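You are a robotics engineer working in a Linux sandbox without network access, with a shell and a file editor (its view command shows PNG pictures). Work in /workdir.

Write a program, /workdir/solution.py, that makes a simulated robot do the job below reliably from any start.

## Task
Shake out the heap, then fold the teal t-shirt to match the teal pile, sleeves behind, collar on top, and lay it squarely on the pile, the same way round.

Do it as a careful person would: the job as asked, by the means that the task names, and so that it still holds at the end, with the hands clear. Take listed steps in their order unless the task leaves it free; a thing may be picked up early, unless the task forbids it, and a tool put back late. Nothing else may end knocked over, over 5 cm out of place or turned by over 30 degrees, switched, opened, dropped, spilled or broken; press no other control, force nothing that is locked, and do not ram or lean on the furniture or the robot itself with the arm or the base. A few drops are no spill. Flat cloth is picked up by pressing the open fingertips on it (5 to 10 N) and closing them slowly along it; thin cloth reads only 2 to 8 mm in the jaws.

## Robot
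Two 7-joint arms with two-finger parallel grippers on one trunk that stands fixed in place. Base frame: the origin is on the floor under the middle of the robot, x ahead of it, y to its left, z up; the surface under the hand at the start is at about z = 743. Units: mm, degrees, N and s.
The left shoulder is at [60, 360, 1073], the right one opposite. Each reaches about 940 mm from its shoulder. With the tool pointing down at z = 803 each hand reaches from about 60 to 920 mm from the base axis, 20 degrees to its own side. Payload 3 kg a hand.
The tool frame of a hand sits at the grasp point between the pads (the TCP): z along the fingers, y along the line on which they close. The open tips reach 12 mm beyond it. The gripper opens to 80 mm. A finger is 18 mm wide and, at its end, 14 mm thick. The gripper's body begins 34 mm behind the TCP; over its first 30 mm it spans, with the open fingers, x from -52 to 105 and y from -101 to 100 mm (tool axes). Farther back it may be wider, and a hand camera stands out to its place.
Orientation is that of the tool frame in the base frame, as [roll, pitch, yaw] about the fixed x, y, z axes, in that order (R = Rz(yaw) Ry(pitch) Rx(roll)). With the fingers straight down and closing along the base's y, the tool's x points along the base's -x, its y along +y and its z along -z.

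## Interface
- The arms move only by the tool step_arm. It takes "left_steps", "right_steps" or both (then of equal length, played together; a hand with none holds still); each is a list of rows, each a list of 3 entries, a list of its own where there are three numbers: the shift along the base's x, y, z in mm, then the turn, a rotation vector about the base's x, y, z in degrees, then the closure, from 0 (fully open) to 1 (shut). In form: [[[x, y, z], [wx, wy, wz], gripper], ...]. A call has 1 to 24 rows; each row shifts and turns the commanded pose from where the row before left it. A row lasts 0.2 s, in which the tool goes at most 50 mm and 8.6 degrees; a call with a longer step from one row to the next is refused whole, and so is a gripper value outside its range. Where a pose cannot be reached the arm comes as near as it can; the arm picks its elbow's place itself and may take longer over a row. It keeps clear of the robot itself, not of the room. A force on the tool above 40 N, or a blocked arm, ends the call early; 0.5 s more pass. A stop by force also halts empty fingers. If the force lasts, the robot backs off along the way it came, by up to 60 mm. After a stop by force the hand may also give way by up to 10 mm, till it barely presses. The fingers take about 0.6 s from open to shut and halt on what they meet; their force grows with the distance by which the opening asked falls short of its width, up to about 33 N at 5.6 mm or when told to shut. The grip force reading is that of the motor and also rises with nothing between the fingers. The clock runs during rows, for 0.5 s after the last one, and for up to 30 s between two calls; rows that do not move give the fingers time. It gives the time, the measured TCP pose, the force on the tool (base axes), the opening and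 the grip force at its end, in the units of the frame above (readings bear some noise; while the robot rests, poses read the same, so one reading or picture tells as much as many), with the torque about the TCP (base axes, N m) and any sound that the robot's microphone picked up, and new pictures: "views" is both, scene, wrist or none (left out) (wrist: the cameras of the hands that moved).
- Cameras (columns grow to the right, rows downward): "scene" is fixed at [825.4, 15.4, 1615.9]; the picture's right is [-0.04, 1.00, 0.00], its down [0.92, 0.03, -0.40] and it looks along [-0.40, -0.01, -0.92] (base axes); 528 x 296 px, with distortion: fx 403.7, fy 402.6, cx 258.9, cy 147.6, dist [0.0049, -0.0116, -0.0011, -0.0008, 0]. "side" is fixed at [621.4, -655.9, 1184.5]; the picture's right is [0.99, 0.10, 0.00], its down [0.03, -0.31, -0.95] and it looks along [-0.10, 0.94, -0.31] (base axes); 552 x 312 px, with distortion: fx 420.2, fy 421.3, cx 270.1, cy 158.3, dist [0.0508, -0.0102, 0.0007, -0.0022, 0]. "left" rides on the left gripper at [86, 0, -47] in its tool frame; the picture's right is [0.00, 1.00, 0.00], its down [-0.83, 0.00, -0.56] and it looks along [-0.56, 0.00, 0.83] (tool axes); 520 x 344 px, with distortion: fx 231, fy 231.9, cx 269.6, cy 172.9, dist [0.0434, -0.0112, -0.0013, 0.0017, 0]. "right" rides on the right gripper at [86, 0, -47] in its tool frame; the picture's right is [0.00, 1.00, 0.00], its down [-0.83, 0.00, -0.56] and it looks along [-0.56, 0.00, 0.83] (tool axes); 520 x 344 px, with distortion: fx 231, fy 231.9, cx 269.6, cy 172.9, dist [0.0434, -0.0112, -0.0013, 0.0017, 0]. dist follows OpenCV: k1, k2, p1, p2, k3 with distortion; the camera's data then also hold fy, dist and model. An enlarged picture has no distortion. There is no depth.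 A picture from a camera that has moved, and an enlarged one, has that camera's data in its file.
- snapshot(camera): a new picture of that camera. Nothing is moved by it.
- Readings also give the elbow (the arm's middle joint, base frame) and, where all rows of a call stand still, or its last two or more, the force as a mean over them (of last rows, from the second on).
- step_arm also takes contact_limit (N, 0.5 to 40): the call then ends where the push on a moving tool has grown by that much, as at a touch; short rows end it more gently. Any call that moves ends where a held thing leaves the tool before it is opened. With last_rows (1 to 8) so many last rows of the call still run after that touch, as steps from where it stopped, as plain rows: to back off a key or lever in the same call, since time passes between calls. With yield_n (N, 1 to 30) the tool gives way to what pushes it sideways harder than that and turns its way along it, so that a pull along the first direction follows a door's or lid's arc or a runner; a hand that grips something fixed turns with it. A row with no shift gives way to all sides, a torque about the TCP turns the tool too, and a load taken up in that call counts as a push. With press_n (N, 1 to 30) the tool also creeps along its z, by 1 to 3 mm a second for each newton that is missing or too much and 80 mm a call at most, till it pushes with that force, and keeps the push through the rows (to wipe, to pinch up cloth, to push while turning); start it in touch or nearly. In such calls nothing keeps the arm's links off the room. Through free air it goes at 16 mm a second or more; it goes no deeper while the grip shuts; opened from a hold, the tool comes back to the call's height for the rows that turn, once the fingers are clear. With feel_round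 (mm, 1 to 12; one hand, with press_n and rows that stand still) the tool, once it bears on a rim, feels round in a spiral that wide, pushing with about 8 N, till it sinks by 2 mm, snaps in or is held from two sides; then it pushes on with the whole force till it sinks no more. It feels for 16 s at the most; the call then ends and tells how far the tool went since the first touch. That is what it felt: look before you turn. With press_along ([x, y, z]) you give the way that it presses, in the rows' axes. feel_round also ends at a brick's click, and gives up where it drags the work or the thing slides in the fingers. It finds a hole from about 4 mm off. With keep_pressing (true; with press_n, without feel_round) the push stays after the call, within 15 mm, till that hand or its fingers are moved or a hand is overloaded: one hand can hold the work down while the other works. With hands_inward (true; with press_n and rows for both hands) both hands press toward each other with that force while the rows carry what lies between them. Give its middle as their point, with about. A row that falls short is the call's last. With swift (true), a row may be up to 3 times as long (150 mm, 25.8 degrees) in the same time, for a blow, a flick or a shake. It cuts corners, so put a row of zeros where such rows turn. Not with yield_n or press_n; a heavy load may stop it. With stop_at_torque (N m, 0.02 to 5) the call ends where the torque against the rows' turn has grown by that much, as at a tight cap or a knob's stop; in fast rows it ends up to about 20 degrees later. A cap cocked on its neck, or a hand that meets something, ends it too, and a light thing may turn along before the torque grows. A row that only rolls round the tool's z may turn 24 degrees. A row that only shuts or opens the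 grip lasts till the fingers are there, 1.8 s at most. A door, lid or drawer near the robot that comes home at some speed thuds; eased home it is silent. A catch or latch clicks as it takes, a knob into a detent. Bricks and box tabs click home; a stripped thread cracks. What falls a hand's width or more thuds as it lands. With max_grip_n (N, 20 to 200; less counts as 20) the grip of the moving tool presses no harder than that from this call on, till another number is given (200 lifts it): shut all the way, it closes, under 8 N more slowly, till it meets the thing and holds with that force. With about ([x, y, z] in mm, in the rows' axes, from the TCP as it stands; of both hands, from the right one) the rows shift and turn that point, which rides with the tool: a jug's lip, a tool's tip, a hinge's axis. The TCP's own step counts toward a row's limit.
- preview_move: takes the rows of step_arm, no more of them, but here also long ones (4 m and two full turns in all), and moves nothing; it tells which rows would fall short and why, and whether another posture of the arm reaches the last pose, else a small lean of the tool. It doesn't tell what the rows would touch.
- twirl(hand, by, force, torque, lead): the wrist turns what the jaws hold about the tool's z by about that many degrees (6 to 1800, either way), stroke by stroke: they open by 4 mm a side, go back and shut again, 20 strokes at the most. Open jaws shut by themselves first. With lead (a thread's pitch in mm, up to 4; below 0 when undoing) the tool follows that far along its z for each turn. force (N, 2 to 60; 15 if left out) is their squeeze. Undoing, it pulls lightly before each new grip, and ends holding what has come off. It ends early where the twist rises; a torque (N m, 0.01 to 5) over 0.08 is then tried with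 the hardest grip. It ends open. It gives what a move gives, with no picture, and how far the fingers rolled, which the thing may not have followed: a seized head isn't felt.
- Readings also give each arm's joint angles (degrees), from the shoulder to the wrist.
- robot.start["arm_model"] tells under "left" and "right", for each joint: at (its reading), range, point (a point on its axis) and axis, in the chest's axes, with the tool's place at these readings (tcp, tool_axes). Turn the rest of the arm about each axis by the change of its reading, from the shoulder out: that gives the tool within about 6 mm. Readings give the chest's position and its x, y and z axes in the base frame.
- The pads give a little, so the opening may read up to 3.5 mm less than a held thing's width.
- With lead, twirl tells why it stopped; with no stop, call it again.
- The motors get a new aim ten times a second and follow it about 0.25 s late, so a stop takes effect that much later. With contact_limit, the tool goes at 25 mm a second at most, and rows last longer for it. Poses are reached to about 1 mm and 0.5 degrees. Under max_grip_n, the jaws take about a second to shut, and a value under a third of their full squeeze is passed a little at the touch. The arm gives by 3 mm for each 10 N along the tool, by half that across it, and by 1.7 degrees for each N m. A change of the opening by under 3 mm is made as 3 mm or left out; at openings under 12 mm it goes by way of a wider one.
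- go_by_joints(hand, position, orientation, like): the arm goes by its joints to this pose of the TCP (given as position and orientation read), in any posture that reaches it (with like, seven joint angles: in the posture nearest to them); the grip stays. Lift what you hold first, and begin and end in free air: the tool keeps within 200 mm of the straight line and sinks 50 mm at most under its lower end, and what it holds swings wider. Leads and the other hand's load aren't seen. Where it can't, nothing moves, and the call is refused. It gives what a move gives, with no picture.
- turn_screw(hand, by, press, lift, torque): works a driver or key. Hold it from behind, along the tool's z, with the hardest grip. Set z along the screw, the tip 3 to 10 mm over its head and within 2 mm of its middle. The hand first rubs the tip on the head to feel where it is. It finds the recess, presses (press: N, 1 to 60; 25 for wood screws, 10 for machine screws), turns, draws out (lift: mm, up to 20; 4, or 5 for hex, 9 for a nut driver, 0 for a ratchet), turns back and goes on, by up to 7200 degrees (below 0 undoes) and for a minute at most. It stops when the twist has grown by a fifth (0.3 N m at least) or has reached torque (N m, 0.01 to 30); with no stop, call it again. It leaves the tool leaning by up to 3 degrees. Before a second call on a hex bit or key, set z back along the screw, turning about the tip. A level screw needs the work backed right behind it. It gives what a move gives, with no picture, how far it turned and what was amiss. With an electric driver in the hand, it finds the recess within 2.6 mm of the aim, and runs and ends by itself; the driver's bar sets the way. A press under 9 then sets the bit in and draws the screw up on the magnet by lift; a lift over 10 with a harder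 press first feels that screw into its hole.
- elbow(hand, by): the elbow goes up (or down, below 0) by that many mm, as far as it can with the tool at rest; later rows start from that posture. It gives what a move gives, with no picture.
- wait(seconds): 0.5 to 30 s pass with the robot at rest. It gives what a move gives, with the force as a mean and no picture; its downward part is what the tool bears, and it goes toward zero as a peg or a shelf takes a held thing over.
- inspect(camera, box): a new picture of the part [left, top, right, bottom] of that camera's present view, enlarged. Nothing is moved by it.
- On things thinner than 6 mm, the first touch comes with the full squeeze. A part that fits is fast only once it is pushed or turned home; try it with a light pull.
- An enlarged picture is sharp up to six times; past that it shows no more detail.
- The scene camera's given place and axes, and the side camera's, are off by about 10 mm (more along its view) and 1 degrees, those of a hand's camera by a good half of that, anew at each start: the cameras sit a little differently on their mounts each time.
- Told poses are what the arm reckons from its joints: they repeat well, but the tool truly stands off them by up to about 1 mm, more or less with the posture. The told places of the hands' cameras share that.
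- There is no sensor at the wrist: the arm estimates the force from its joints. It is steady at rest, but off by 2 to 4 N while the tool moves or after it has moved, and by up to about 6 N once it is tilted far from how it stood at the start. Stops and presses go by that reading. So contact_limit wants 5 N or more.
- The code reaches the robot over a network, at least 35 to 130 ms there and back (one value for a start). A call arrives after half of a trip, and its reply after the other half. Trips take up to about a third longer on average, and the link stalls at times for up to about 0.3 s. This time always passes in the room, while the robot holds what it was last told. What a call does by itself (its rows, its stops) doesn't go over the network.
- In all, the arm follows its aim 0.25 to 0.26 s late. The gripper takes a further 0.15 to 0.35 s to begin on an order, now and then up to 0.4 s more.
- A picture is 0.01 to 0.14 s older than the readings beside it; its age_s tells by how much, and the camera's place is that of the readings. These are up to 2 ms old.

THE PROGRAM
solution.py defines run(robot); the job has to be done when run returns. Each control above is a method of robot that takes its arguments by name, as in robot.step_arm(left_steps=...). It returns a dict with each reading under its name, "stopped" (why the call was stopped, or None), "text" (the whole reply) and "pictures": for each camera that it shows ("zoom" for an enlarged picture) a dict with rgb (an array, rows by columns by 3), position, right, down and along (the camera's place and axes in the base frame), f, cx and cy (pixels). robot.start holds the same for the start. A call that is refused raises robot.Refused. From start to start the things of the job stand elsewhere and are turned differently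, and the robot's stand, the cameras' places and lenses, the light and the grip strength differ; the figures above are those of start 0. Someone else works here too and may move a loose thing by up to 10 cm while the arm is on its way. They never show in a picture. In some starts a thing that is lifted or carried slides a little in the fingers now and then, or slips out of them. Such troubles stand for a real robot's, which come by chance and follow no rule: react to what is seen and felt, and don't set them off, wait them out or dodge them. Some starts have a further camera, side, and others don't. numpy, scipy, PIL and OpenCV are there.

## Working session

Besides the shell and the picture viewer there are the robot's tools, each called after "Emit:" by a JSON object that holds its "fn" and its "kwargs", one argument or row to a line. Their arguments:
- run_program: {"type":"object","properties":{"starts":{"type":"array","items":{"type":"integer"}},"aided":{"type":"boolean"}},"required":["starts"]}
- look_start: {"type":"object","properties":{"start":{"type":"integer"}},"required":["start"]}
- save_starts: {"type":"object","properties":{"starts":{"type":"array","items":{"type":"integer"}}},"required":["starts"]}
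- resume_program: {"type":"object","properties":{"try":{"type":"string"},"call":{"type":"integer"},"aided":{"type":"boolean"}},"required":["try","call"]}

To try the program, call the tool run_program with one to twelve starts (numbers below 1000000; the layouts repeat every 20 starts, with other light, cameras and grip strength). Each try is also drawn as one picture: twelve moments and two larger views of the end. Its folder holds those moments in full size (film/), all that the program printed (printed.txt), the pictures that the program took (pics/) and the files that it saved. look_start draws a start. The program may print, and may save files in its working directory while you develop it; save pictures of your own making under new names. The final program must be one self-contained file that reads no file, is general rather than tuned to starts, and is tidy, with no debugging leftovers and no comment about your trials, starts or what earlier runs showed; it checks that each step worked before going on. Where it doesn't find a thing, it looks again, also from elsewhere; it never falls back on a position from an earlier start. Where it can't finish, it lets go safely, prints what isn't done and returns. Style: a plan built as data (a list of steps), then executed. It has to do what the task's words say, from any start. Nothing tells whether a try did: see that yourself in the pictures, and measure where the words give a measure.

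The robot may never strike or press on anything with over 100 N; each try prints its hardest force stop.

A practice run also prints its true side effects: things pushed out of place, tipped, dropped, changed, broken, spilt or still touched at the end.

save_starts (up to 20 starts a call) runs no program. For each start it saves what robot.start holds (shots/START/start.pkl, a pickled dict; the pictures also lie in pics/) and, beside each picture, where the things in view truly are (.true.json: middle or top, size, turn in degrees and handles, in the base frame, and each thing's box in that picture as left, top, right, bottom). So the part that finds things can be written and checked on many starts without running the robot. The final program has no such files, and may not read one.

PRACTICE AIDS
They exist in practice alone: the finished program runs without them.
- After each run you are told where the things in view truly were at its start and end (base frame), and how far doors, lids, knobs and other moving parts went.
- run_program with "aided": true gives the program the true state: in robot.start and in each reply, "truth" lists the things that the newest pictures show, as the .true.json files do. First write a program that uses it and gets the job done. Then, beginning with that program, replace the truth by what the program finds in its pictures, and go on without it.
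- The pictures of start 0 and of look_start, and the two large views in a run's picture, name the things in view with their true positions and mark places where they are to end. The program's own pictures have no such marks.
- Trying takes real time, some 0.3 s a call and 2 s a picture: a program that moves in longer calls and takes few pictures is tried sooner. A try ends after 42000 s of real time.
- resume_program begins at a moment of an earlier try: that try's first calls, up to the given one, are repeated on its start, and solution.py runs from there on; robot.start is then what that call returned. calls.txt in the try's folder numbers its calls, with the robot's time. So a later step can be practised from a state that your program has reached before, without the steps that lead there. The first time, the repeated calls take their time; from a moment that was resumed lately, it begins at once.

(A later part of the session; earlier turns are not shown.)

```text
right_joint angles: [20.4, 3.1, 4.5, 128.4, 26.7, 42.7, 6.1]
right_elbow: [151.1, -319.2, 1384.1]
left joints allow a turn about the tool's z of: [210.0, -110.0]
right joints allow a turn about the tool's z of: [110.0, -210.0]
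chest position: [-0.1, 0.0, 1073.1]
chest axes: [[1.0, 0.0, -0.0001], [0.0, 1.0, 0.0], [0.0001, 0.0, 1.0]]
stops so far: 3, the hardest at 40 N
[   153s sim   45.8] camout 130  | l [550.1, 64.8, 999.8] [-179.8, -0.1, 90.4] F[1.1, 0.0, -1.0] o40.0 | r [549.9, -64.6, 1000.8] [180.0, -0.3, -90.1] F[-1.5, -2.7, 1.2] o40.0
tation: [180.0, -0.3, -90.1]
right_force: [-1.5, -2.7, 1.2]
right_moment: [0.24, -0.21, 0.04]
right_opening: 40.0
right_gripper_force: 0.1
right_joint angles: [22.6, 8.6, 8.8, 118.6, -2.0, 53.1, -57.4]
right_elbow: [173.1, -299.1, 1372.9]
left joints allow a turn about the tool's z of: [190.0, 0.0]
right joints allow a turn about the tool's z of: [70.0, -150.0]
chest position: [-0.2, 0.0, 1073.1]
chest axes: [[1.0, 0.0, 0.0], [0.0, 1.0, 0.0], [0.0, 0.0, 1.0]]
stops so far: 3, the hardest at 40 N
[   160s sim   48.7] camout tilt 130  | l [549.5, 64.5, 999.9] [-179.9, 19.8, 90.3] F[0.3, 0.2, -2.5] o40.0 | r [550.0, -64.4, 999.9] [-179.9, 19.8, -90.0] F[0.5, -1.2, 1.2] o40.0
9.9, 19.8, -90.0]
right_force: [0.5, -1.2, 1.2]
right_moment: [0.09, -0.13, -0.07]
right_opening: 40.0
right_gripper_force: 0.0
right_joint angles: [18.9, 5.5, 9.0, 125.8, 25.1, 42.1, -80.0]
right_elbow: [161.1, -311.9, 1380.2]
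left joints allow a turn about the tool's z of: [180.0, -190.0]
right joints allow a turn about the tool's z of: [200.0, -130.0]
chest position: [-0.3, 0.0, 1073.1]
chest axes: [[1.0, 0.0, 0.0001], [0.0, 1.0, 0.0], [-0.0001, 0.0, 1.0]]
stops so far: 3, the hardest at 40 N
[   171s sim   53.2] plain tilt 130  | l [555.3, 73.4, 999.0] [-156.3, 0.1, -179.5] F[0.3, 27.6, -0.1] o40.0 | r [554.4, -75.9, 999.9] [156.5, -0.4, 178.6] F[3.5, -30.1, -1.5] o40.0
.4, 178.6]
right_force: [3.5, -30.1, -1.5]
right_moment: [2.25, 0.38, -0.21]
right_opening: 40.0
right_gripper_force: 0.1
right_joint angles: [17.8, 4.9, 8.3, 126.8, 31.2, 41.8, 5.2]
right_elbow: [160.0, -316.0, 1380.9]
left joints allow a turn about the tool's z of: [270.0, -100.0]
right joints allow a turn about the tool's z of: [110.0, -220.0]
chest position: [-0.0, -0.1, 1073.1]
chest axes: [[1.0, 0.0, -0.0002], [0.0, 1.0, 0.0001], [0.0002, -0.0001, 1.0]]
stops so far: 3, the hardest at 40 N
wall 1798436540.5330307

start 4: the program ran to its end; ended at 58 s after 44 calls; force stops 3, the hardest at 40 N; side effects: none; picture: runs/003_start4/film.png
truly, at the start (base frame, mm): teal t-shirt middle [667.0, -46.0, 775.0], its own corners (two of the hem, then the upper outer ends) [[746.0, -41.0, 744.0], [674.0, -51.0, 744.0], [618.0, 52.0, 744.0], [722.0, -123.0, 744.0]], the middle of its top edge [583.0, -24.0, 748.0], 20% lying open; folded teal t-shirt middle [643.0, 288.0, 771.0], turned -90.0 degrees; folded teal t-shirt middle [653.0, 291.0, 750.0], turned -93.0 degrees; gift tray middle [592.0, -577.0, 755.0], turned -90.0 degrees
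truly, at the end (base frame, mm): teal t-shirt middle [667.0, -46.0, 775.0], its own corners (two of the hem, then the upper outer ends) [[746.0, -41.0, 744.0], [674.0, -51.0, 744.0], [618.0, 52.0, 744.0], [722.0, -123.0, 744.0]], the middle of its top edge [583.0, -24.0, 748.0], 20% lying open; folded teal t-shirt middle [643.0, 288.0, 771.0], turned -90.0 degrees; folded teal t-shirt middle [653.0, 291.0, 750.0], turned -93.0 degrees
ht_moment: [-0.04, 0.01, -0.04]
right_opening: 40.0
right_gripper_force: 0.1
right_joint angles: [19.7, 3.4, 5.1, 127.8, 26.4, 43.6, 5.9]
right_elbow: [153.0, -319.1, 1384.2]
left joints allow a turn about the tool's z of: [210.0, -110.0]
right joints allow a turn about the tool's z of: [110.0, -210.0]
chest position: [0.1, 0.0, 1073.0]
chest axes: [[1.0, 0.0, 0.0], [0.0, 1.0, 0.0], [0.0, 0.0, 1.0]]
stops so far: 3, the hardest at 40 N
[   136s sim   49.4] camout 130  | l [550.4, 64.2, 1000.2] [179.9, 0.1, 90.2] F[0.2, 0.0, -0.2] o40.0 | r [549.7, -64.9, 999.4] [-179.9, 0.1, -90.1] F[-1.1, -0.5, 1.3] o40.0
 [-179.9, 0.1, -90.1]
right_force: [-1.1, -0.5, 1.3]
right_moment: [0.18, -0.09, -0.09]
right_opening: 40.0
right_gripper_force: 0.0
right_joint angles: [21.9, 8.6, 9.4, 118.9, -1.7, 52.6, -57.6]
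right_elbow: [173.1, -299.9, 1372.9]
left joints allow a turn about the tool's z of: [190.0, 0.0]
right joints allow a turn about the tool's z of: [40.0, -150.0]
chest position: [0.1, 0.0, 1073.0]
chest axes: [[1.0, 0.0, 0.0], [0.0, 1.0, -0.0001], [0.0, 0.0001, 1.0]]
stops so far: 3, the hardest at 40 N
[   144s sim   52.5] camout tilt 130  | l [549.4, 64.3, 1000.6] [180.0, 19.6, 90.2] F[0.1, 0.1, 0.6] o40.0 | r [550.1, -64.6, 999.8] [180.0, 19.8, -89.9] F[0.5, -0.4, 1.5] o40.0
180.0, 19.8, -89.9]
right_force: [0.5, -0.4, 1.5]
right_moment: [0.09, 0.11, -0.03]
right_opening: 40.0
right_gripper_force: 0.2
right_joint angles: [18.3, 5.4, 9.6, 125.8, 25.1, 42.2, -80.1]
right_elbow: [160.8, -311.9, 1380.1]
left joints allow a turn about the tool's z of: [180.0, -190.0]
right joints allow a turn about the tool's z of: [200.0, -130.0]
chest position: [0.2, 0.0, 1073.0]
chest axes: [[1.0, 0.0, -0.0001], [0.0, 1.0, 0.0], [0.0001, 0.0, 1.0]]
stops so far: 3, the hardest at 40 N
[   153s sim   57.0] plain tilt 130  | l [555.9, 74.6, 999.5] [-156.6, 0.0, -179.3] F[0.2, 28.3, 0.4] o40.0 | r [554.0, -75.6, 1000.6] [156.6, -0.3, 178.8] F[0.2, -27.4, 0.6] o40.0
-0.3, 178.8]
right_force: [0.2, -27.4, 0.6]
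right_moment: [1.99, -0.07, -0.22]
right_opening: 40.0
right_gripper_force: 0.1
right_joint angles: [17.2, 4.8, 8.9, 126.8, 30.9, 41.8, 5.2]
right_elbow: [158.9, -316.0, 1381.1]
left joints allow a turn about the tool's z of: [270.0, -100.0]
right joints allow a turn about the tool's z of: [110.0, -220.0]
chest position: [0.3, 0.1, 1073.0]
chest axes: [[1.0, 0.0, -0.0002], [0.0, 1.0, -0.0001], [0.0002, 0.0001, 1.0]]
stops so far: 3, the hardest at 40 N
wall 1798436584.2333589

start 5: the program ran to its end; ended at 61 s after 44 calls; force stops 0; side effects: none; picture: runs/003_start5/film.png
truly, at the start (base frame, mm): teal t-shirt middle [669.0, -23.0, 778.0], its own corners (two of the hem, then the upper outer ends) [[677.0, 20.0, 744.0], [697.0, -30.0, 745.0], [680.0, -139.0, 744.0], [612.0, 16.0, 744.0]], the middle of its top edge [669.0, -53.0, 800.0], 18% lying open; folded teal t-shirt middle [659.0, 283.0, 771.0], turned -93.0 degrees; folded teal t-shirt middle [669.0, 283.0, 750.0], turned -96.0 degrees
truly, at the end (base frame, mm): teal t-shirt middle [669.0, -23.0, 778.0], its own corners (two of the hem, then the upper outer ends) [[677.0, 20.0, 744.0], [697.0, -30.0, 745.0], [680.0, -139.0, 744.0], [612.0, 16.0, 744.0]], the middle of its top edge [669.0, -53.0, 800.0], 18% lying open; folded teal t-shirt middle [659.0, 283.0, 771.0], turned -93.0 degrees; folded teal t-shirt middle [669.0, 283.0, 750.0], turned -96.0 degrees
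rce: [1.4, 0.0, 1.1]
right_moment: [-0.12, 0.0, 0.07]
right_opening: 40.0
right_gripper_force: 0.0
right_joint angles: [19.7, 3.3, 5.2, 128.3, 26.7, 42.8, 6.3]
right_elbow: [152.2, -318.9, 1384.1]
left joints allow a turn about the tool's z of: [210.0, -110.0]
right joints allow a turn about the tool's z of: [110.0, -210.0]
chest position: [-0.1, 0.1, 1072.9]
chest axes: [[1.0, 0.0, 0.0], [0.0, 1.0, -0.0001], [0.0, 0.0001, 1.0]]
[   131s sim   51.5] camout 130  | l [550.0, 64.2, 1000.5] [-180.0, -0.1, 89.8] F[0.4, 1.2, 0.2] o40.0 | r [550.1, -65.2, 1000.3] [-179.8, -0.3, -89.9] F[-0.7, -0.3, 1.0] o40.0
, -65.2, 1000.3]
right_orientation: [-179.8, -0.3, -89.9]
right_force: [-0.7, -0.3, 1.0]
right_moment: [0.06, -0.09, 0.03]
right_opening: 40.0
right_gripper_force: 0.2
right_joint angles: [21.9, 8.6, 9.5, 118.6, -2.2, 52.9, -57.5]
right_elbow: [173.1, -300.0, 1373.0]
left joints allow a turn about the tool's z of: [190.0, 0.0]
right joints allow a turn about the tool's z of: [80.0, -150.0]
chest position: [-0.1, -0.1, 1072.9]
chest axes: [[1.0, 0.0, 0.0], [0.0, 1.0, 0.0001], [0.0, -0.0001, 1.0]]
[   138s sim   54.5] camout tilt 130  | l [550.6, 65.1, 999.9] [-179.9, 19.9, 90.1] F[1.1, -0.3, 1.1] o40.0 | r [550.5, -64.2, 999.9] [180.0, 19.7, -89.9] F[0.3, 1.7, 1.4] o40.0
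2, 999.9]
right_orientation: [180.0, 19.7, -89.9]
right_force: [0.3, 1.7, 1.4]
right_moment: [-0.16, 0.03, 0.07]
right_opening: 40.0
right_gripper_force: 0.1
right_joint angles: [18.3, 5.5, 9.6, 125.7, 25.0, 42.3, -79.9]
right_elbow: [161.0, -312.0, 1379.9]
left joints allow a turn about the tool's z of: [180.0, -190.0]
right joints allow a turn about the tool's z of: [200.0, -130.0]
chest position: [-0.0, 0.1, 1072.9]
chest axes: [[1.0, 0.0, -0.0001], [0.0, 1.0, -0.0001], [0.0001, 0.0001, 1.0]]
[   144s sim   59.2] plain tilt 130  | l [555.9, 74.7, 1000.5] [-156.6, 0.2, -179.3] F[-0.6, 27.5, -0.1] o40.0 | r [554.3, -75.3, 1000.3] [156.6, -0.1, 179.1] F[3.0, -25.5, -0.6] o40.0
, 1000.3]
right_orientation: [156.6, -0.1, 179.1]
right_force: [3.0, -25.5, -0.6]
right_moment: [1.97, 0.38, 0.14]
right_opening: 40.0
right_gripper_force: 0.0
right_joint angles: [17.2, 4.9, 9.0, 126.7, 30.9, 41.8, 4.8]
right_elbow: [160.1, -316.0, 1380.9]
left joints allow a turn about the tool's z of: [270.0, -100.0]
right joints allow a turn about the tool's z of: [110.0, -220.0]
chest position: [-0.0, 0.0, 1072.9]
chest axes: [[1.0, -0.0001, -0.0001], [0.0001, 1.0, 0.0], [0.0001, 0.0, 1.0]]
wall 1798436567.7469165

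start 7: the program ran to its end; ended at 62 s after 44 calls; force stops 3, the hardest at 40 N; side effects: none; picture: runs/003_start7/film.png
truly, at the start (base frame, mm): teal t-shirt middle [669.0, -24.0, 778.0], its own corners (two of the hem, then the upper outer ends) [[677.0, 20.0, 744.0], [697.0, -30.0, 745.0], [680.0, -139.0, 744.0], [612.0, 15.0, 744.0]], the middle of its top edge [669.0, -53.0, 800.0], 18% lying open; folded teal t-shirt middle [635.0, 302.0, 771.0], turned -76.0 degrees; folded teal t-shirt middle [645.0, 315.0, 750.0], turned -79.0 degrees; gift tray middle [592.0, -578.0, 755.0], turned -90.0 degrees
truly, at the end (base frame, mm): teal t-shirt middle [669.0, -24.0, 778.0], its own corners (two of the hem, then the upper outer ends) [[677.0, 20.0, 744.0], [697.0, -30.0, 745.0], [680.0, -139.0, 744.0], [612.0, 15.0, 744.0]], the middle of its top edge [669.0, -53.0, 800.0], 18% lying open; folded teal t-shirt middle [635.0, 302.0, 771.0], turned -76.0 degrees; folded teal t-shirt middle [645.0, 315.0, 750.0], turned -79.0 degrees
0.06, 0.02, -0.03]
right_opening: 40.0
right_gripper_force: 0.0
right_joint angles: [20.5, 3.4, 4.4, 128.0, 26.1, 43.2, 7.1]
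right_elbow: [152.1, -319.0, 1383.9]
left joints allow a turn about the tool's z of: [210.0, -110.0]
right joints allow a turn about the tool's z of: [110.0, -210.0]
chest position: [0.2, -0.1, 1072.9]
chest axes: [[1.0, 0.0, -0.0001], [0.0, 1.0, 0.0], [0.0001, 0.0, 1.0]]
stops so far: 3, the hardest at 40 N
[   152s sim   52.4] camout 130  | l [550.5, 64.2, 1000.7] [-179.8, 0.0, 89.9] F[1.9, 0.6, 1.5] o40.0 | r [549.4, -65.1, 999.6] [180.0, 0.1, -89.8] F[0.2, -2.5, 0.6] o40.0
 [180.0, 0.1, -89.8]
right_force: [0.2, -2.5, 0.6]
right_moment: [0.23, 0.02, 0.02]
right_opening: 40.0
right_gripper_force: 0.1
right_joint angles: [22.6, 8.5, 8.8, 118.8, -1.5, 52.7, -58.0]
right_elbow: [173.0, -300.0, 1372.9]
left joints allow a turn about the tool's z of: [190.0, -10.0]
right joints allow a turn about the tool's z of: [100.0, -150.0]
chest position: [0.1, -0.2, 1072.9]
chest axes: [[1.0, 0.0, 0.0], [0.0, 1.0, 0.0001], [0.0, -0.0001, 1.0]]
stops so far: 3, the hardest at 40 N
[   160s sim   56.3] camout tilt 130  | l [550.1, 64.6, 998.7] [-179.9, 20.2, 90.2] F[-0.7, -0.6, 0.7] o40.0 | r [550.4, -64.7, 1000.0] [179.8, 19.8, -90.0] F[-2.0, -1.3, -1.7] o40.0
, -90.0]
right_force: [-2.0, -1.3, -1.7]
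right_moment: [0.23, -0.09, -0.1]
right_opening: 40.0
right_gripper_force: 0.1
right_joint angles: [19.0, 5.6, 8.8, 125.5, 25.1, 42.5, -80.1]
right_elbow: [162.2, -312.2, 1380.1]
left joints allow a turn about the tool's z of: [180.0, -190.0]
right joints allow a turn about the tool's z of: [200.0, -130.0]
chest position: [-0.0, -0.2, 1072.9]
chest axes: [[1.0, 0.0, 0.0001], [0.0, 1.0, 0.0001], [-0.0001, -0.0001, 1.0]]
stops so far: 3, the hardest at 40 N
[   171s sim   60.9] plain tilt 130  | l [555.9, 74.8, 999.6] [-156.6, -0.4, -179.5] F[-2.6, 27.2, 1.1] o40.0 | r [555.5, -76.5, 1001.3] [157.1, -0.1, 178.6] F[2.4, -26.9, -0.4] o40.0
57.1, -0.1, 178.6]
right_force: [2.4, -26.9, -0.4]
right_moment: [2.04, 0.14, -0.14]
right_opening: 40.0
right_gripper_force: 0.1
right_joint angles: [17.9, 4.9, 8.2, 126.6, 30.2, 41.8, 5.7]
right_elbow: [158.9, -316.0, 1380.9]
left joints allow a turn about the tool's z of: [270.0, -100.0]
right joints allow a turn about the tool's z of: [110.0, -220.0]
chest position: [0.2, -0.1, 1072.9]
chest axes: [[1.0, 0.0, -0.0002], [0.0, 1.0, 0.0], [0.0002, 0.0, 1.0]]
stops so far: 3, the hardest at 40 N
wall 1798436537.143254

start 9: the program ran to its end; ended at 60 s after 44 calls; force stops 2, the hardest at 40 N; side effects: none; picture: runs/003_start9/film.png
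truly, at the start (base frame, mm): teal t-shirt middle [667.0, 4.0, 775.0], its own corners (two of the hem, then the upper outer ends) [[746.0, 9.0, 744.0], [674.0, -1.0, 744.0], [618.0, 102.0, 744.0], [722.0, -73.0, 744.0]], the middle of its top edge [583.0, 26.0, 748.0], 20% lying open; folded teal t-shirt middle [655.0, 375.0, 771.0], turned -96.0 degrees; folded teal t-shirt middle [665.0, 372.0, 750.0], turned -99.0 degrees; gift tray middle [592.0, -527.0, 755.0], turned -90.0 degrees
truly, at the end (base frame, mm): teal t-shirt middle [667.0, 4.0, 775.0], its own corners (two of the hem, then the upper outer ends) [[746.0, 9.0, 744.0], [674.0, -1.0, 744.0], [618.0, 102.0, 744.0], [722.0, -73.0, 744.0]], the middle of its top edge [583.0, 26.0, 748.0], 20% lying open; folded teal t-shirt middle [655.0, 375.0, 771.0], turned -96.0 degrees; folded teal t-shirt middle [665.0, 372.0, 750.0], turned -99.0 degrees
nt: [0.19, 0.07, 0.0]
right_opening: 40.1
right_gripper_force: 0.1
right_joint angles: [21.6, 3.6, 3.3, 127.9, 27.2, 42.9, 5.9]
right_elbow: [152.9, -318.0, 1383.1]
left joints allow a turn about the tool's z of: [210.0, -110.0]
right joints allow a turn about the tool's z of: [110.0, -210.0]
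chest position: [0.1, 0.1, 1072.9]
chest axes: [[1.0, 0.0, 0.0], [0.0, 1.0, 0.0], [0.0, 0.0, 1.0]]
stops so far: 2, the hardest at 40 N
[   152s sim   50.2] camout 130  | l [550.5, 64.3, 999.2] [179.6, 0.1, 89.8] F[0.1, -1.1, -0.4] o40.1 | r [550.0, -64.7, 1000.7] [-179.9, -0.2, -89.8] F[0.3, -1.2, -0.3] o40.1
 [-179.9, -0.2, -89.8]
right_force: [0.3, -1.2, -0.3]
right_moment: [0.19, -0.04, 0.0]
right_opening: 40.1
right_gripper_force: 0.0
right_joint angles: [23.6, 8.5, 7.8, 118.7, -1.7, 53.0, -57.9]
right_elbow: [172.1, -299.0, 1372.9]
left joints allow a turn about the tool's z of: [190.0, 0.0]
right joints allow a turn about the tool's z of: [40.0, -150.0]
chest position: [0.1, -0.0, 1072.9]
chest axes: [[1.0, 0.0, 0.0], [0.0, 1.0, 0.0001], [0.0, -0.0001, 1.0]]
stops so far: 2, the hardest at 40 N
[   160s sim   53.4] camout tilt 130  | l [550.0, 64.5, 999.4] [-179.9, 19.9, 90.1] F[-0.3, -0.8, 0.4] o40.1 | r [550.3, -64.1, 999.6] [-179.8, 19.9, -90.1] F[-0.1, -2.6, -0.7] o40.1
79.8, 19.9, -90.1]
right_force: [-0.1, -2.6, -0.7]
right_moment: [0.24, 0.06, 0.14]
right_opening: 40.1
right_gripper_force: 0.0
right_joint angles: [19.9, 5.4, 8.0, 125.8, 25.4, 41.9, -80.1]
right_elbow: [161.0, -311.0, 1380.0]
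left joints allow a turn about the tool's z of: [180.0, -190.0]
right joints allow a turn about the tool's z of: [200.0, -130.0]
chest position: [0.2, 0.2, 1072.9]
chest axes: [[1.0, 0.0, -0.0001], [0.0, 1.0, 0.0], [0.0001, 0.0, 1.0]]
stops so far: 2, the hardest at 40 N
[   173s sim   58.6] plain tilt 130  | l [554.6, 74.7, 1000.3] [-156.6, 0.4, -179.5] F[-4.8, 25.4, 3.0] o40.1 | r [553.7, -76.2, 1001.4] [157.3, -0.2, 179.0] F[2.0, -27.1, -1.2] o40.1
0.2, 179.0]
right_force: [2.0, -27.1, -1.2]
right_moment: [2.02, 0.13, -0.37]
right_opening: 40.1
right_gripper_force: 0.2
right_joint angles: [18.7, 4.7, 7.4, 126.7, 30.0, 42.0, 5.8]
right_elbow: [158.0, -315.0, 1381.3]
left joints allow a turn about the tool's z of: [270.0, -100.0]
right joints allow a turn about the tool's z of: [110.0, -220.0]
chest position: [-0.0, 0.2, 1072.9]
chest axes: [[1.0, 0.0, 0.0001], [0.0, 1.0, -0.0001], [-0.0001, 0.0001, 1.0]]
stops so far: 2, the hardest at 40 N
wall 1798436540.1254947

start 12: the program crashed; ended at 0 s after 1 calls; force stops 0; side effects: none; picture: runs/003_start12/film.png
truly, at the start (base frame, mm): teal t-shirt middle [669.0, -24.0, 778.0], its own corners (two of the hem, then the upper outer ends) [[677.0, 20.0, 744.0], [697.0, -30.0, 745.0], [680.0, -139.0, 744.0], [612.0, 15.0, 744.0]], the middle of its top edge [669.0, -53.0, 800.0], 18% lying open; folded teal t-shirt middle [597.0, 290.0, 771.0], turned -116.0 degrees; folded teal t-shirt middle [606.0, 294.0, 750.0], turned -119.0 degrees
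truly, at the end (base frame, mm): teal t-shirt middle [669.0, -24.0, 778.0], its own corners (two of the hem, then the upper outer ends) [[677.0, 20.0, 744.0], [697.0, -30.0, 745.0], [680.0, -139.0, 744.0], [612.0, 15.0, 744.0]], the middle of its top edge [669.0, -53.0, 800.0], 18% lying open; folded teal t-shirt middle [597.0, 290.0, 771.0], turned -116.0 degrees; folded teal t-shirt middle [606.0, 294.0, 750.0], turned -119.0 degrees
wall 1798436417.7401657
[     0s sim    0.0] start  | l [531.3, 174.1, 1063.7] [-180.0, 0.0, -179.9] F[0.0, 0.0, 0.0] o80.1 | r [455.9, -246.7, 1007.8] [-180.0, 0.0, 180.0] F[0.0, 0.0, 0.0] o80.1
Traceback (most recent call last):
  File "solution.py", line 55, in run
    b.move(left=(A(*l[:3]), rz(l[3])@ry(l[4])@DOWN), right=(A(*r[:3]), rz(r[3])@ry(r[4])@DOWN)); b.log('view')
    ~~~~~~^^^^^^^^^^^^^^^^^^^^^^^^^^^^^^^^^^^^^^^^^^^^^^^^^^^^^^^^^^^^^^^^^^^^^^^^^^^^^^^^^^^^^
  File "solution.py", line 37, in move
    s.call(**{h+'_steps': [[(dp/n).tolist(), (w/n).tolist(), s.grip[h]]]*k for h, (dp, w) in d.items()}, **kw)
    ~~~~~~^^^^^^^^^^^^^^^^^^^^^^^^^^^^^^^^^^^^^^^^^^^^^^^^^^^^^^^^^^^^^^^^^^^^^^^^^^^^^^^^^^^^^^^^^^^^^^^^^^^^
  File "solution.py", line 22, in call
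    s.last = s.r.step_arm(**kw); return s.last
             ~~~~~~~~~~~~^^^^^^
Refused: -0.0012499999999999734 is not a number from 0 to 1

start 13: the program ran to its end; ended at 54 s after 44 calls; force stops 3, the hardest at 40 N; side effects: none; picture: runs/003_start13/film.png
truly, at the start (base frame, mm): teal t-shirt middle [671.0, 0.0, 778.0], its own corners (two of the hem, then the upper outer ends) [[663.0, -43.0, 744.0], [643.0, 7.0, 745.0], [660.0, 116.0, 744.0], [728.0, -39.0, 744.0]], the middle of its top edge [671.0, 30.0, 800.0], 18% lying open; folded teal t-shirt middle [613.0, 334.0, 771.0], turned -110.0 degrees; folded teal t-shirt middle [622.0, 337.0, 750.0], turned -113.0 degrees; gift tray middle [592.0, -527.0, 755.0], turned -90.0 degrees
truly, at the end (base frame, mm): teal t-shirt middle [671.0, 0.0, 778.0], its own corners (two of the hem, then the upper outer ends) [[663.0, -43.0, 744.0], [643.0, 7.0, 745.0], [660.0, 116.0, 744.0], [728.0, -39.0, 744.0]], the middle of its top edge [671.0, 30.0, 800.0], 18% lying open; folded teal t-shirt middle [613.0, 334.0, 771.0], turned -110.0 degrees; folded teal t-shirt middle [622.0, 337.0, 750.0], turned -113.0 degrees
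 [0.07, 0.13, -0.05]
right_opening: 40.0
right_gripper_force: 0.1
right_joint angles: [21.1, 3.5, 3.8, 127.9, 26.5, 43.4, 6.4]
right_elbow: [153.0, -318.9, 1383.2]
left joints allow a turn about the tool's z of: [210.0, -110.0]
right joints allow a turn about the tool's z of: [110.0, -210.0]
chest position: [0.3, 0.1, 1073.1]
chest axes: [[1.0, 0.0, -0.0001], [0.0, 1.0, 0.0], [0.0001, 0.0, 1.0]]
stops so far: 3, the hardest at 40 N
[   131s sim   45.8] camout 130  | l [550.2, 64.0, 1000.6] [179.9, 0.2, 89.7] F[-1.3, 2.0, 1.2] o40.0 | r [550.1, -65.0, 999.7] [-179.7, -0.1, -89.7] F[0.3, 0.1, -0.8] o40.0
, -0.1, -89.7]
right_force: [0.3, 0.1, -0.8]
right_moment: [0.07, -0.09, -0.17]
right_opening: 40.0
right_gripper_force: 0.1
right_joint angles: [23.1, 8.5, 8.2, 118.9, -1.8, 52.6, -58.0]
right_elbow: [173.0, -298.9, 1373.0]
left joints allow a turn about the tool's z of: [180.0, 0.0]
right joints allow a turn about the tool's z of: [70.0, -150.0]
chest position: [0.1, -0.0, 1073.1]
chest axes: [[1.0, 0.0, 0.0002], [0.0, 1.0, 0.0001], [-0.0002, -0.0001, 1.0]]
stops so far: 3, the hardest at 40 N
[   138s sim   48.8] camout tilt 130  | l [550.0, 64.5, 1000.5] [-180.0, 19.5, 90.0] F[-1.4, 3.0, -0.9] o40.0 | r [550.0, -64.9, 999.6] [179.7, 19.8, -89.9] F[1.1, 0.5, -1.4] o40.0
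19.8, -89.9]
right_force: [1.1, 0.5, -1.4]
right_moment: [-0.12, 0.2, -0.02]
right_opening: 40.0
right_gripper_force: 0.1
right_joint angles: [19.5, 5.5, 8.3, 125.6, 25.2, 42.6, -80.2]
right_elbow: [161.0, -312.1, 1380.0]
left joints allow a turn about the tool's z of: [180.0, -190.0]
right joints allow a turn about the tool's z of: [200.0, -130.0]
chest position: [0.3, 0.2, 1073.1]
chest axes: [[1.0, 0.0, -0.0001], [0.0, 1.0, -0.0001], [0.0001, 0.0001, 1.0]]
stops so far: 3, the hardest at 40 N
[   146s sim   53.1] plain tilt 130  | l [555.4, 73.8, 999.7] [-156.4, 0.0, -179.5] F[-5.4, 29.3, 4.5] o40.0 | r [554.7, -76.2, 1000.1] [156.6, -0.4, 178.7] F[3.7, -29.3, -2.0] o40.0
156.6, -0.4, 178.7]
right_force: [3.7, -29.3, -2.0]
right_moment: [1.99, 0.39, -0.09]
right_opening: 40.0
right_gripper_force: 0.1
right_joint angles: [18.4, 5.0, 7.6, 126.6, 31.0, 42.0, 5.1]
right_elbow: [159.7, -314.9, 1381.2]
left joints allow a turn about the tool's z of: [270.0, -100.0]
right joints allow a turn about the tool's z of: [110.0, -220.0]
chest position: [0.0, 0.1, 1073.1]
chest axes: [[1.0, 0.0, 0.0003], [0.0, 1.0, 0.0], [-0.0003, 0.0, 1.0]]
stops so far: 3, the hardest at 40 N
wall 1798436560.538909

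start 17: the program crashed; ended at 0 s after 1 calls; force stops 0; side effects: none; picture: runs/003_start17/film.png
truly, at the start (base frame, mm): teal t-shirt middle [669.0, 27.0, 778.0], its own corners (two of the hem, then the upper outer ends) [[677.0, 70.0, 744.0], [697.0, 20.0, 745.0], [680.0, -89.0, 744.0], [612.0, 66.0, 744.0]], the middle of its top edge [669.0, -3.0, 800.0], 18% lying open; folded teal t-shirt middle [620.0, 356.0, 771.0], turned -101.0 degrees; folded teal t-shirt middle [630.0, 354.0, 750.0], turned -104.0 degrees; gift tray middle [592.0, -527.0, 755.0], turned -90.0 degrees
truly, at the end (base frame, mm): teal t-shirt middle [669.0, 27.0, 778.0], its own corners (two of the hem, then the upper outer ends) [[677.0, 70.0, 744.0], [697.0, 20.0, 745.0], [680.0, -89.0, 744.0], [612.0, 66.0, 744.0]], the middle of its top edge [669.0, -3.0, 800.0], 18% lying open; folded teal t-shirt middle [620.0, 356.0, 771.0], turned -101.0 degrees; folded teal t-shirt middle [630.0, 354.0, 750.0], turned -104.0 degrees; gift tray middle [592.0, -527.0, 755.0], turned -90.0 degrees
wall 1798436419.1112614
[     0s sim    0.0] start  | l [508.5, 297.4, 1019.7] [-180.0, 0.0, -180.0] F[0.0, 0.0, 0.0] o80.1 | r [572.7, -278.0, 1080.2] [-180.0, 0.0, -179.9] F[0.0, 0.0, 0.0] o80.1
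Traceback (most recent call last):
  File "solution.py", line 55, in run
    b.move(left=(A(*l[:3]), rz(l[3])@ry(l[4])@DOWN), right=(A(*r[:3]), rz(r[3])@ry(r[4])@DOWN)); b.log('view')
    ~~~~~~^^^^^^^^^^^^^^^^^^^^^^^^^^^^^^^^^^^^^^^^^^^^^^^^^^^^^^^^^^^^^^^^^^^^^^^^^^^^^^^^^^^^^
  File "solution.py", line 37, in move
    s.call(**{h+'_steps': [[(dp/n).tolist(), (w/n).tolist(), s.grip[h]]]*k for h, (dp, w) in d.items()}, **kw)
    ~~~~~~^^^^^^^^^^^^^^^^^^^^^^^^^^^^^^^^^^^^^^^^^^^^^^^^^^^^^^^^^^^^^^^^^^^^^^^^^^^^^^^^^^^^^^^^^^^^^^^^^^^^
  File "solution.py", line 22, in call
    s.last = s.r.step_arm(**kw); return s.last
             ~~~~~~~~~~~~^^^^^^
Refused: -0.0012499999999999734 is not a number from 0 to 1

start 18: the program ran to its end; ended at 61 s after 44 calls; force stops 1, the hardest at 40 N; side effects: none; picture: runs/003_start18/film.png
truly, at the start (base frame, mm): teal t-shirt middle [671.0, -50.0, 778.0], its own corners (two of the hem, then the upper outer ends) [[663.0, -93.0, 744.0], [643.0, -43.0, 745.0], [660.0, 66.0, 744.0], [728.0, -89.0, 744.0]], the middle of its top edge [671.0, -20.0, 800.0], 18% lying open; folded teal t-shirt middle [590.0, 361.0, 771.0], turned -86.0 degrees; folded teal t-shirt middle [602.0, 368.0, 750.0], turned -88.0 degrees
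truly, at the end (base frame, mm): teal t-shirt middle [671.0, -50.0, 778.0], its own corners (two of the hem, then the upper outer ends) [[663.0, -93.0, 744.0], [643.0, -43.0, 745.0], [660.0, 66.0, 744.0], [728.0, -89.0, 744.0]], the middle of its top edge [671.0, -20.0, 800.0], 18% lying open; folded teal t-shirt middle [590.0, 361.0, 771.0], turned -86.0 degrees; folded teal t-shirt middle [602.0, 368.0, 750.0], turned -88.0 degrees
: [-0.01, 0.0, 0.14]
right_opening: 40.0
right_gripper_force: 0.0
right_joint angles: [20.4, 3.4, 4.5, 128.0, 26.5, 43.4, 6.5]
right_elbow: [152.0, -319.1, 1384.1]
left joints allow a turn about the tool's z of: [210.0, -110.0]
right joints allow a turn about the tool's z of: [110.0, -210.0]
chest position: [-0.0, 0.1, 1072.9]
chest axes: [[1.0, 0.0, 0.0], [0.0, 1.0, 0.0], [0.0, 0.0, 1.0]]
stops so far: 1, the hardest at 40 N
[   153s sim   52.0] camout 130  | l [550.0, 65.0, 1000.1] [179.6, -0.4, 89.8] F[-0.2, -0.3, 0.2] o40.0 | r [550.6, -65.1, 998.9] [179.7, -0.1, -89.9] F[-0.8, -0.5, -0.6] o40.0
tation: [179.7, -0.1, -89.9]
right_force: [-0.8, -0.5, -0.6]
right_moment: [0.04, -0.09, 0.1]
right_opening: 40.0
right_gripper_force: 0.1
right_joint angles: [22.5, 8.9, 8.8, 118.3, -1.6, 53.2, -57.9]
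right_elbow: [174.8, -299.0, 1373.0]
left joints allow a turn about the tool's z of: [190.0, 0.0]
right joints allow a turn about the tool's z of: [70.0, -150.0]
chest position: [-0.0, 0.1, 1072.9]
chest axes: [[1.0, 0.0, 0.0], [0.0, 1.0, 0.0], [0.0, 0.0, 1.0]]
stops so far: 1, the hardest at 40 N
[   161s sim   55.0] camout tilt 130  | l [549.3, 64.3, 999.3] [-179.7, 19.9, 90.0] F[0.9, -0.6, 0.8] o40.0 | r [550.2, -64.9, 1000.3] [-179.8, 19.9, -89.7] F[-0.7, 0.0, -0.4] o40.0
on: [-179.8, 19.9, -89.7]
right_force: [-0.7, 0.0, -0.4]
right_moment: [0.01, 0.08, 0.09]
right_opening: 40.0
right_gripper_force: 0.0
right_joint angles: [18.8, 5.3, 9.0, 125.8, 25.3, 42.1, -80.4]
right_elbow: [160.9, -312.0, 1380.0]
left joints allow a turn about the tool's z of: [180.0, -190.0]
right joints allow a turn about the tool's z of: [200.0, -130.0]
chest position: [-0.0, 0.1, 1072.9]
chest axes: [[1.0, 0.0, 0.0], [0.0, 1.0, 0.0], [0.0, 0.0, 1.0]]
stops so far: 1, the hardest at 40 N
[   170s sim   59.4] plain tilt 130  | l [554.5, 74.3, 1000.7] [-156.6, 0.1, -179.4] F[-3.7, 29.1, 1.0] o40.0 | r [554.7, -76.3, 1000.5] [156.6, -0.6, 178.9] F[2.4, -29.8, -3.1] o40.0
tion: [156.6, -0.6, 178.9]
right_force: [2.4, -29.8, -3.1]
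right_moment: [2.14, 0.12, 0.09]
right_opening: 40.0
right_gripper_force: 0.1
right_joint angles: [17.6, 5.0, 8.3, 126.4, 30.9, 42.4, 5.1]
right_elbow: [160.1, -315.9, 1381.0]
left joints allow a turn about the tool's z of: [270.0, -100.0]
right joints allow a turn about the tool's z of: [110.0, -220.0]
chest position: [-0.1, 0.1, 1072.9]
chest axes: [[1.0, 0.0, 0.0], [0.0, 1.0, 0.0], [0.0, 0.0, 1.0]]
stops so far: 1, the hardest at 40 N
wall 1798436537.6981905
```

```bash
cd /workdir; grep '^\[' runs/003_start0/printed.txt | cut -c1-230 | head -20; for s in 1 2 3 4 5; do grep -E '\] (touch|press|close|down\+close)' runs/003_start$s/printed.txt | cut -c1-200; done; python3 -c "
import cv2,numpy as np,pickle
ims=[]
for s in (0,2,4,5):
  for h in ('left','right'):
    q=pickle.load(open(f'runs/003_start{s}/z0_{h}.pkl','rb'))
    im=q['rgb'][:,:,::-1].copy()
    t=[t for t in q['truth'] if t['name']=='teal t-shirt'][0]
    for n,p in zip(['H1','H2','S1','S2','N'],t['own_corners']+[t['neck']]):
        c=np.array(p)-q['position']; u=q['cx']+q['f']*(c@q['right'])/(c@q['along']); v=q['cy']+q['f']*(c@q['down'])/(c@q['along'])
        cv2.circle(im,(int(u),int(v)),3,(0,0,255),-1); cv2.putText(im,n,(int(u)+4,int(v)),0,0.45,(0,255,255),1)
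    ims.append(cv2.resize(im,(520,404)))
print(im.shape)
cv2.imwrite('v/t.png',np.vstack([np.hstack(ims[i:i+3]) for i in (0,3)]))
"
```

```text
[     0s sim    0.0] start  | l [451.0, 258.6, 1008.8] [180.0, 0.0, -180.0] F[0.0, 0.0, 0.0] o80.0 | r [493.0, -214.3, 1101.8] [180.0, 0.0, -180.0] F[0.0, 0.0, 0.0] o80.0
[    10s sim    3.0] view  | l [620.7, 80.9, 1223.9] [-179.8, -22.5, 179.8] F[0.5, -0.5, -0.2] o80.0 | r [639.6, -299.6, 1250.1] [-179.9, -24.9, -179.9] F[-0.8, -1.7, -0.8] o80.0
[    22s sim    5.7] view  | l [558.6, 329.1, 1081.1] [179.8, -24.8, -179.9] F[-0.2, 0.3, -0.4] o80.0 | r [519.7, -150.7, 1079.9] [-179.8, -10.1, 179.8] F[-0.3, -3.4, 1.6] o80.0
[    32s sim    8.2] view  | l [600.5, 251.1, 1149.8] [-179.9, -25.5, 110.1] F[0.5, 2.6, -0.9] o80.0 | r [600.0, -299.5, 1150.8] [179.6, -24.8, -109.6] F[0.3, -1.1, -3.0] o80.0
[    47s sim   12.4] view  | l [601.0, 230.6, 1150.0] [179.6, -24.7, -119.8] F[-0.3, -0.6, -0.7] o80.0 | r [600.6, -260.2, 1150.2] [-179.7, -25.2, 119.3] F[0.5, -2.2, 1.4] o80.0
[    58s sim   15.3] low  | l [379.4, 148.9, 799.4] [-179.7, 0.3, -179.9] F[0.0, -0.5, 0.4] o39.9 | r [559.1, -290.3, 800.7] [180.0, 0.0, -179.6] F[-1.4, -2.7, 0.7] o39.9
[    61s sim   16.2] lower  | l [380.4, 150.8, 765.9] [-179.7, 0.2, -179.9] F[0.9, -0.4, -0.6] o39.9 | r [559.9, -290.1, 767.9] [-180.0, 0.0, -179.7] F[0.4, -1.7, -1.5] o39.9
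[    65s sim   17.6] touch stopped in row 5 (right hand): the force on the tool passed its limit at 40 N (the readings are from after the stop); the commanded pose is now the measured one | l [380.2, 149.7, 753.4] [-179.8, 0.2, -1
[    70s sim   18.8] press  | l [380.3, 149.7, 752.3] [-180.0, 0.2, -179.9] F[-0.7, 0.1, 6.3] o40.1 | r [560.0, -289.7, 755.6] [-180.0, 0.0, -179.7] F[-1.9, -2.0, 6.1] o39.9
[    76s sim   20.8] close stopped in row 5 (left hand): the force on the tool passed its limit at 40 N (the readings are from after the stop); the commanded pose is now the measured one | l [381.3, 150.8, 752.6] [-180.0, 0.0, -17
[    80s sim   22.1] up  | l [379.4, 150.2, 789.7] [-180.0, 0.0, -179.8] F[0.1, -0.3, -0.9] o39.9 | r [560.6, -290.2, 789.3] [-180.0, 0.0, -179.8] F[-0.5, -1.5, -0.5] o39.9
[    89s sim   24.7] down+close stopped in row 9 (right hand): the force on the tool passed its limit at 40 N (the readings are from after the stop); the commanded pose is now the measured one | l [379.6, 150.2, 752.5] [-179.9, 0.
[    93s sim   26.0] up  | l [380.1, 150.0, 789.5] [-179.9, 0.0, -179.8] F[0.8, 0.7, 0.1] o39.9 | r [559.6, -290.4, 790.0] [-180.0, 0.0, -179.8] F[0.0, -2.4, 0.6] o39.9
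[    96s sim   27.2] shut in air, one row  | l [380.1, 150.0, 789.5] [-179.9, 0.0, -179.8] F[0.7, 1.0, 0.3] o0.0 | r [559.6, -290.4, 790.1] [-180.0, 0.0, -179.8] F[0.0, -2.2, 0.6] o0.0
[    98s sim   28.4] open in air, one row  | l [380.1, 150.0, 789.5] [-179.9, 0.0, -179.8] F[0.7, 0.8, 0.2] o39.9 | r [559.6, -290.3, 790.1] [-180.0, 0.0, -179.8] F[-0.1, -2.1, 0.7] o39.9
[   104s sim   30.4] shut in air, creeping  | l [380.0, 150.4, 792.4] [-180.0, 0.0, -179.9] F[0.5, 0.2, -0.6] o0.0 | r [559.5, -290.2, 792.7] [-180.0, 0.0, -179.8] F[0.0, -2.4, 0.5] o0.0
[   110s sim   32.5] swift  | l [450.8, 199.6, 1199.6] [-179.9, 0.0, -179.9] F[-0.5, -0.4, 0.7] o39.9 | r [450.8, -200.4, 1200.0] [-180.0, -0.1, -179.8] F[-0.9, -3.0, 2.7] o39.9
[   119s sim   36.4] camout 190  | l [550.0, 95.3, 1000.4] [180.0, 0.0, 89.9] F[1.2, 1.1, 0.2] o39.9 | r [549.5, -94.3, 999.2] [-179.9, 0.1, -90.1] F[1.5, -2.1, 0.3] o39.9
[   129s sim   39.2] camout tilt 190  | l [550.1, 94.3, 1000.7] [-180.0, 19.8, 90.3] F[-0.1, -0.5, -1.7] o39.9 | r [549.9, -95.1, 999.5] [-179.9, 19.8, -89.9] F[0.7, -3.9, 0.9] o39.9
[   143s sim   43.7] plain tilt 190  | l [550.5, 94.0, 999.1] [-160.0, -0.2, 180.0] F[-1.1, 0.3, -1.1] o39.9 | r [549.5, -94.2, 999.1] [159.8, 0.0, 179.9] F[-0.9, -3.3, 1.9] o39.9
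[    64s sim   18.8] touch stopped in row 5 (right hand): the force on the tool changed by as much as was asked; the commanded pose now lies on the row's line, as far along as the tool got | l [380.4,
[    69s sim   20.0] press  | l [380.4, 150.0, 752.3] [-180.0, 0.2, 179.9] F[-1.9, 2.0, 6.8] o40.0 | r [560.9, -289.8, 755.2] [179.9, 0.1, -179.8] F[-2.4, 1.4, 7.6] o40.0
[    72s sim   21.0] close stopped in row 1 (left hand): the force on the tool passed its limit at 40 N (the readings are from after the stop); the commanded pose is now the measured one | l [380.6, 1
[    79s sim   23.4] down+close stopped in row 4 (right hand): the force on the tool passed its limit at 40 N (the readings are from after the stop); the commanded pose is now the measured one | l [38
[    59s sim   19.5] touch stopped in row 5 (right hand): the force on the tool changed by as much as was asked; the commanded pose now lies on the row's line, as far along as the tool got | l [380.3,
[    63s sim   20.7] press  | l [380.4, 149.4, 752.6] [-180.0, 0.1, 179.6] F[-1.9, 3.0, 6.2] o39.8 | r [560.3, -289.9, 755.2] [-180.0, 0.0, -179.9] F[-2.9, 0.0, 7.5] o40.1
[    66s sim   22.1] close stopped in row 2 (left hand): the force on the tool passed its limit at 40 N (the readings are from after the stop); the commanded pose is now the measured one | l [380.1, 1
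[    73s sim   24.4] down+close stopped in row 3 (right hand): the force on the tool passed its limit at 40 N (the readings are from after the stop); the commanded pose is now the measured one | l [38
[    66s sim   16.9] touch stopped in row 5 (right hand): the force on the tool passed its limit at 40 N (the readings are from after the stop); the commanded pose is now the measured one | l [381.0, 
[    71s sim   18.1] press  | l [380.9, 149.0, 752.3] [180.0, 0.1, 180.0] F[-0.2, 2.3, 7.9] o40.2 | r [560.5, -289.7, 755.0] [-180.0, 0.1, -179.9] F[-2.7, -0.4, 8.7] o39.9
[    73s sim   19.1] close stopped in row 1 (left hand): the force on the tool passed its limit at 40 N (the readings are from after the stop); the commanded pose is now the measured one | l [381.1, 1
[    81s sim   21.7] down+close stopped in row 5 (left hand): the force on the tool passed its limit at 40 N (the readings are from after the stop); the commanded pose is now the measured one | l [380
[    64s sim   19.7] touch stopped in row 5 (left hand): the force on the tool passed its limit at 40 N (the readings are from after the stop); the commanded pose is now the measured one | l [380.4, 1
[    68s sim   20.9] press  | l [380.5, 150.0, 752.7] [-180.0, 0.0, 179.7] F[-0.2, 0.4, 6.2] o40.0 | r [560.8, -290.2, 755.4] [180.0, -0.2, 179.7] F[-2.3, -0.2, 7.2] o40.0
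[    73s sim   22.8] close stopped in row 4 (left hand): the force on the tool passed its limit at 40 N (the readings are from after the stop); the commanded pose is now the measured one | l [380.4, 1
[    81s sim   26.2] down+close stopped in row 4 (left hand): the force on the tool passed its limit at 40 N (the readings are from after the stop); the commanded pose is now the measured one | l [380
[    55s sim   19.4] touch stopped in row 5 (right hand): the force on the tool changed by as much as was asked; the commanded pose now lies on the row's line, as far along as the tool got | l [380.6,
[    58s sim   20.6] press  | l [380.4, 149.6, 752.4] [-180.0, 0.3, 179.8] F[-0.3, 1.7, 6.2] o39.8 | r [560.6, -289.8, 755.3] [180.0, 0.0, -179.8] F[-1.8, -0.2, 8.9] o39.9
[    63s sim   22.4] close  | l [379.8, 149.6, 752.2] [180.0, 0.1, -179.9] F[-0.3, -0.4, 7.0] o0.0 | r [559.7, -290.0, 755.4] [180.0, 0.0, -179.8] F[-2.2, -0.3, 7.1] o0.0
[    75s sim   27.2] down+close  | l [380.5, 149.9, 752.4] [179.9, 0.1, -180.0] F[0.5, 1.9, 6.1] o0.0 | r [560.5, -289.7, 755.2] [180.0, 0.0, -179.8] F[-1.2, -0.1, 4.0] o0.0
(347, 520, 3)
```

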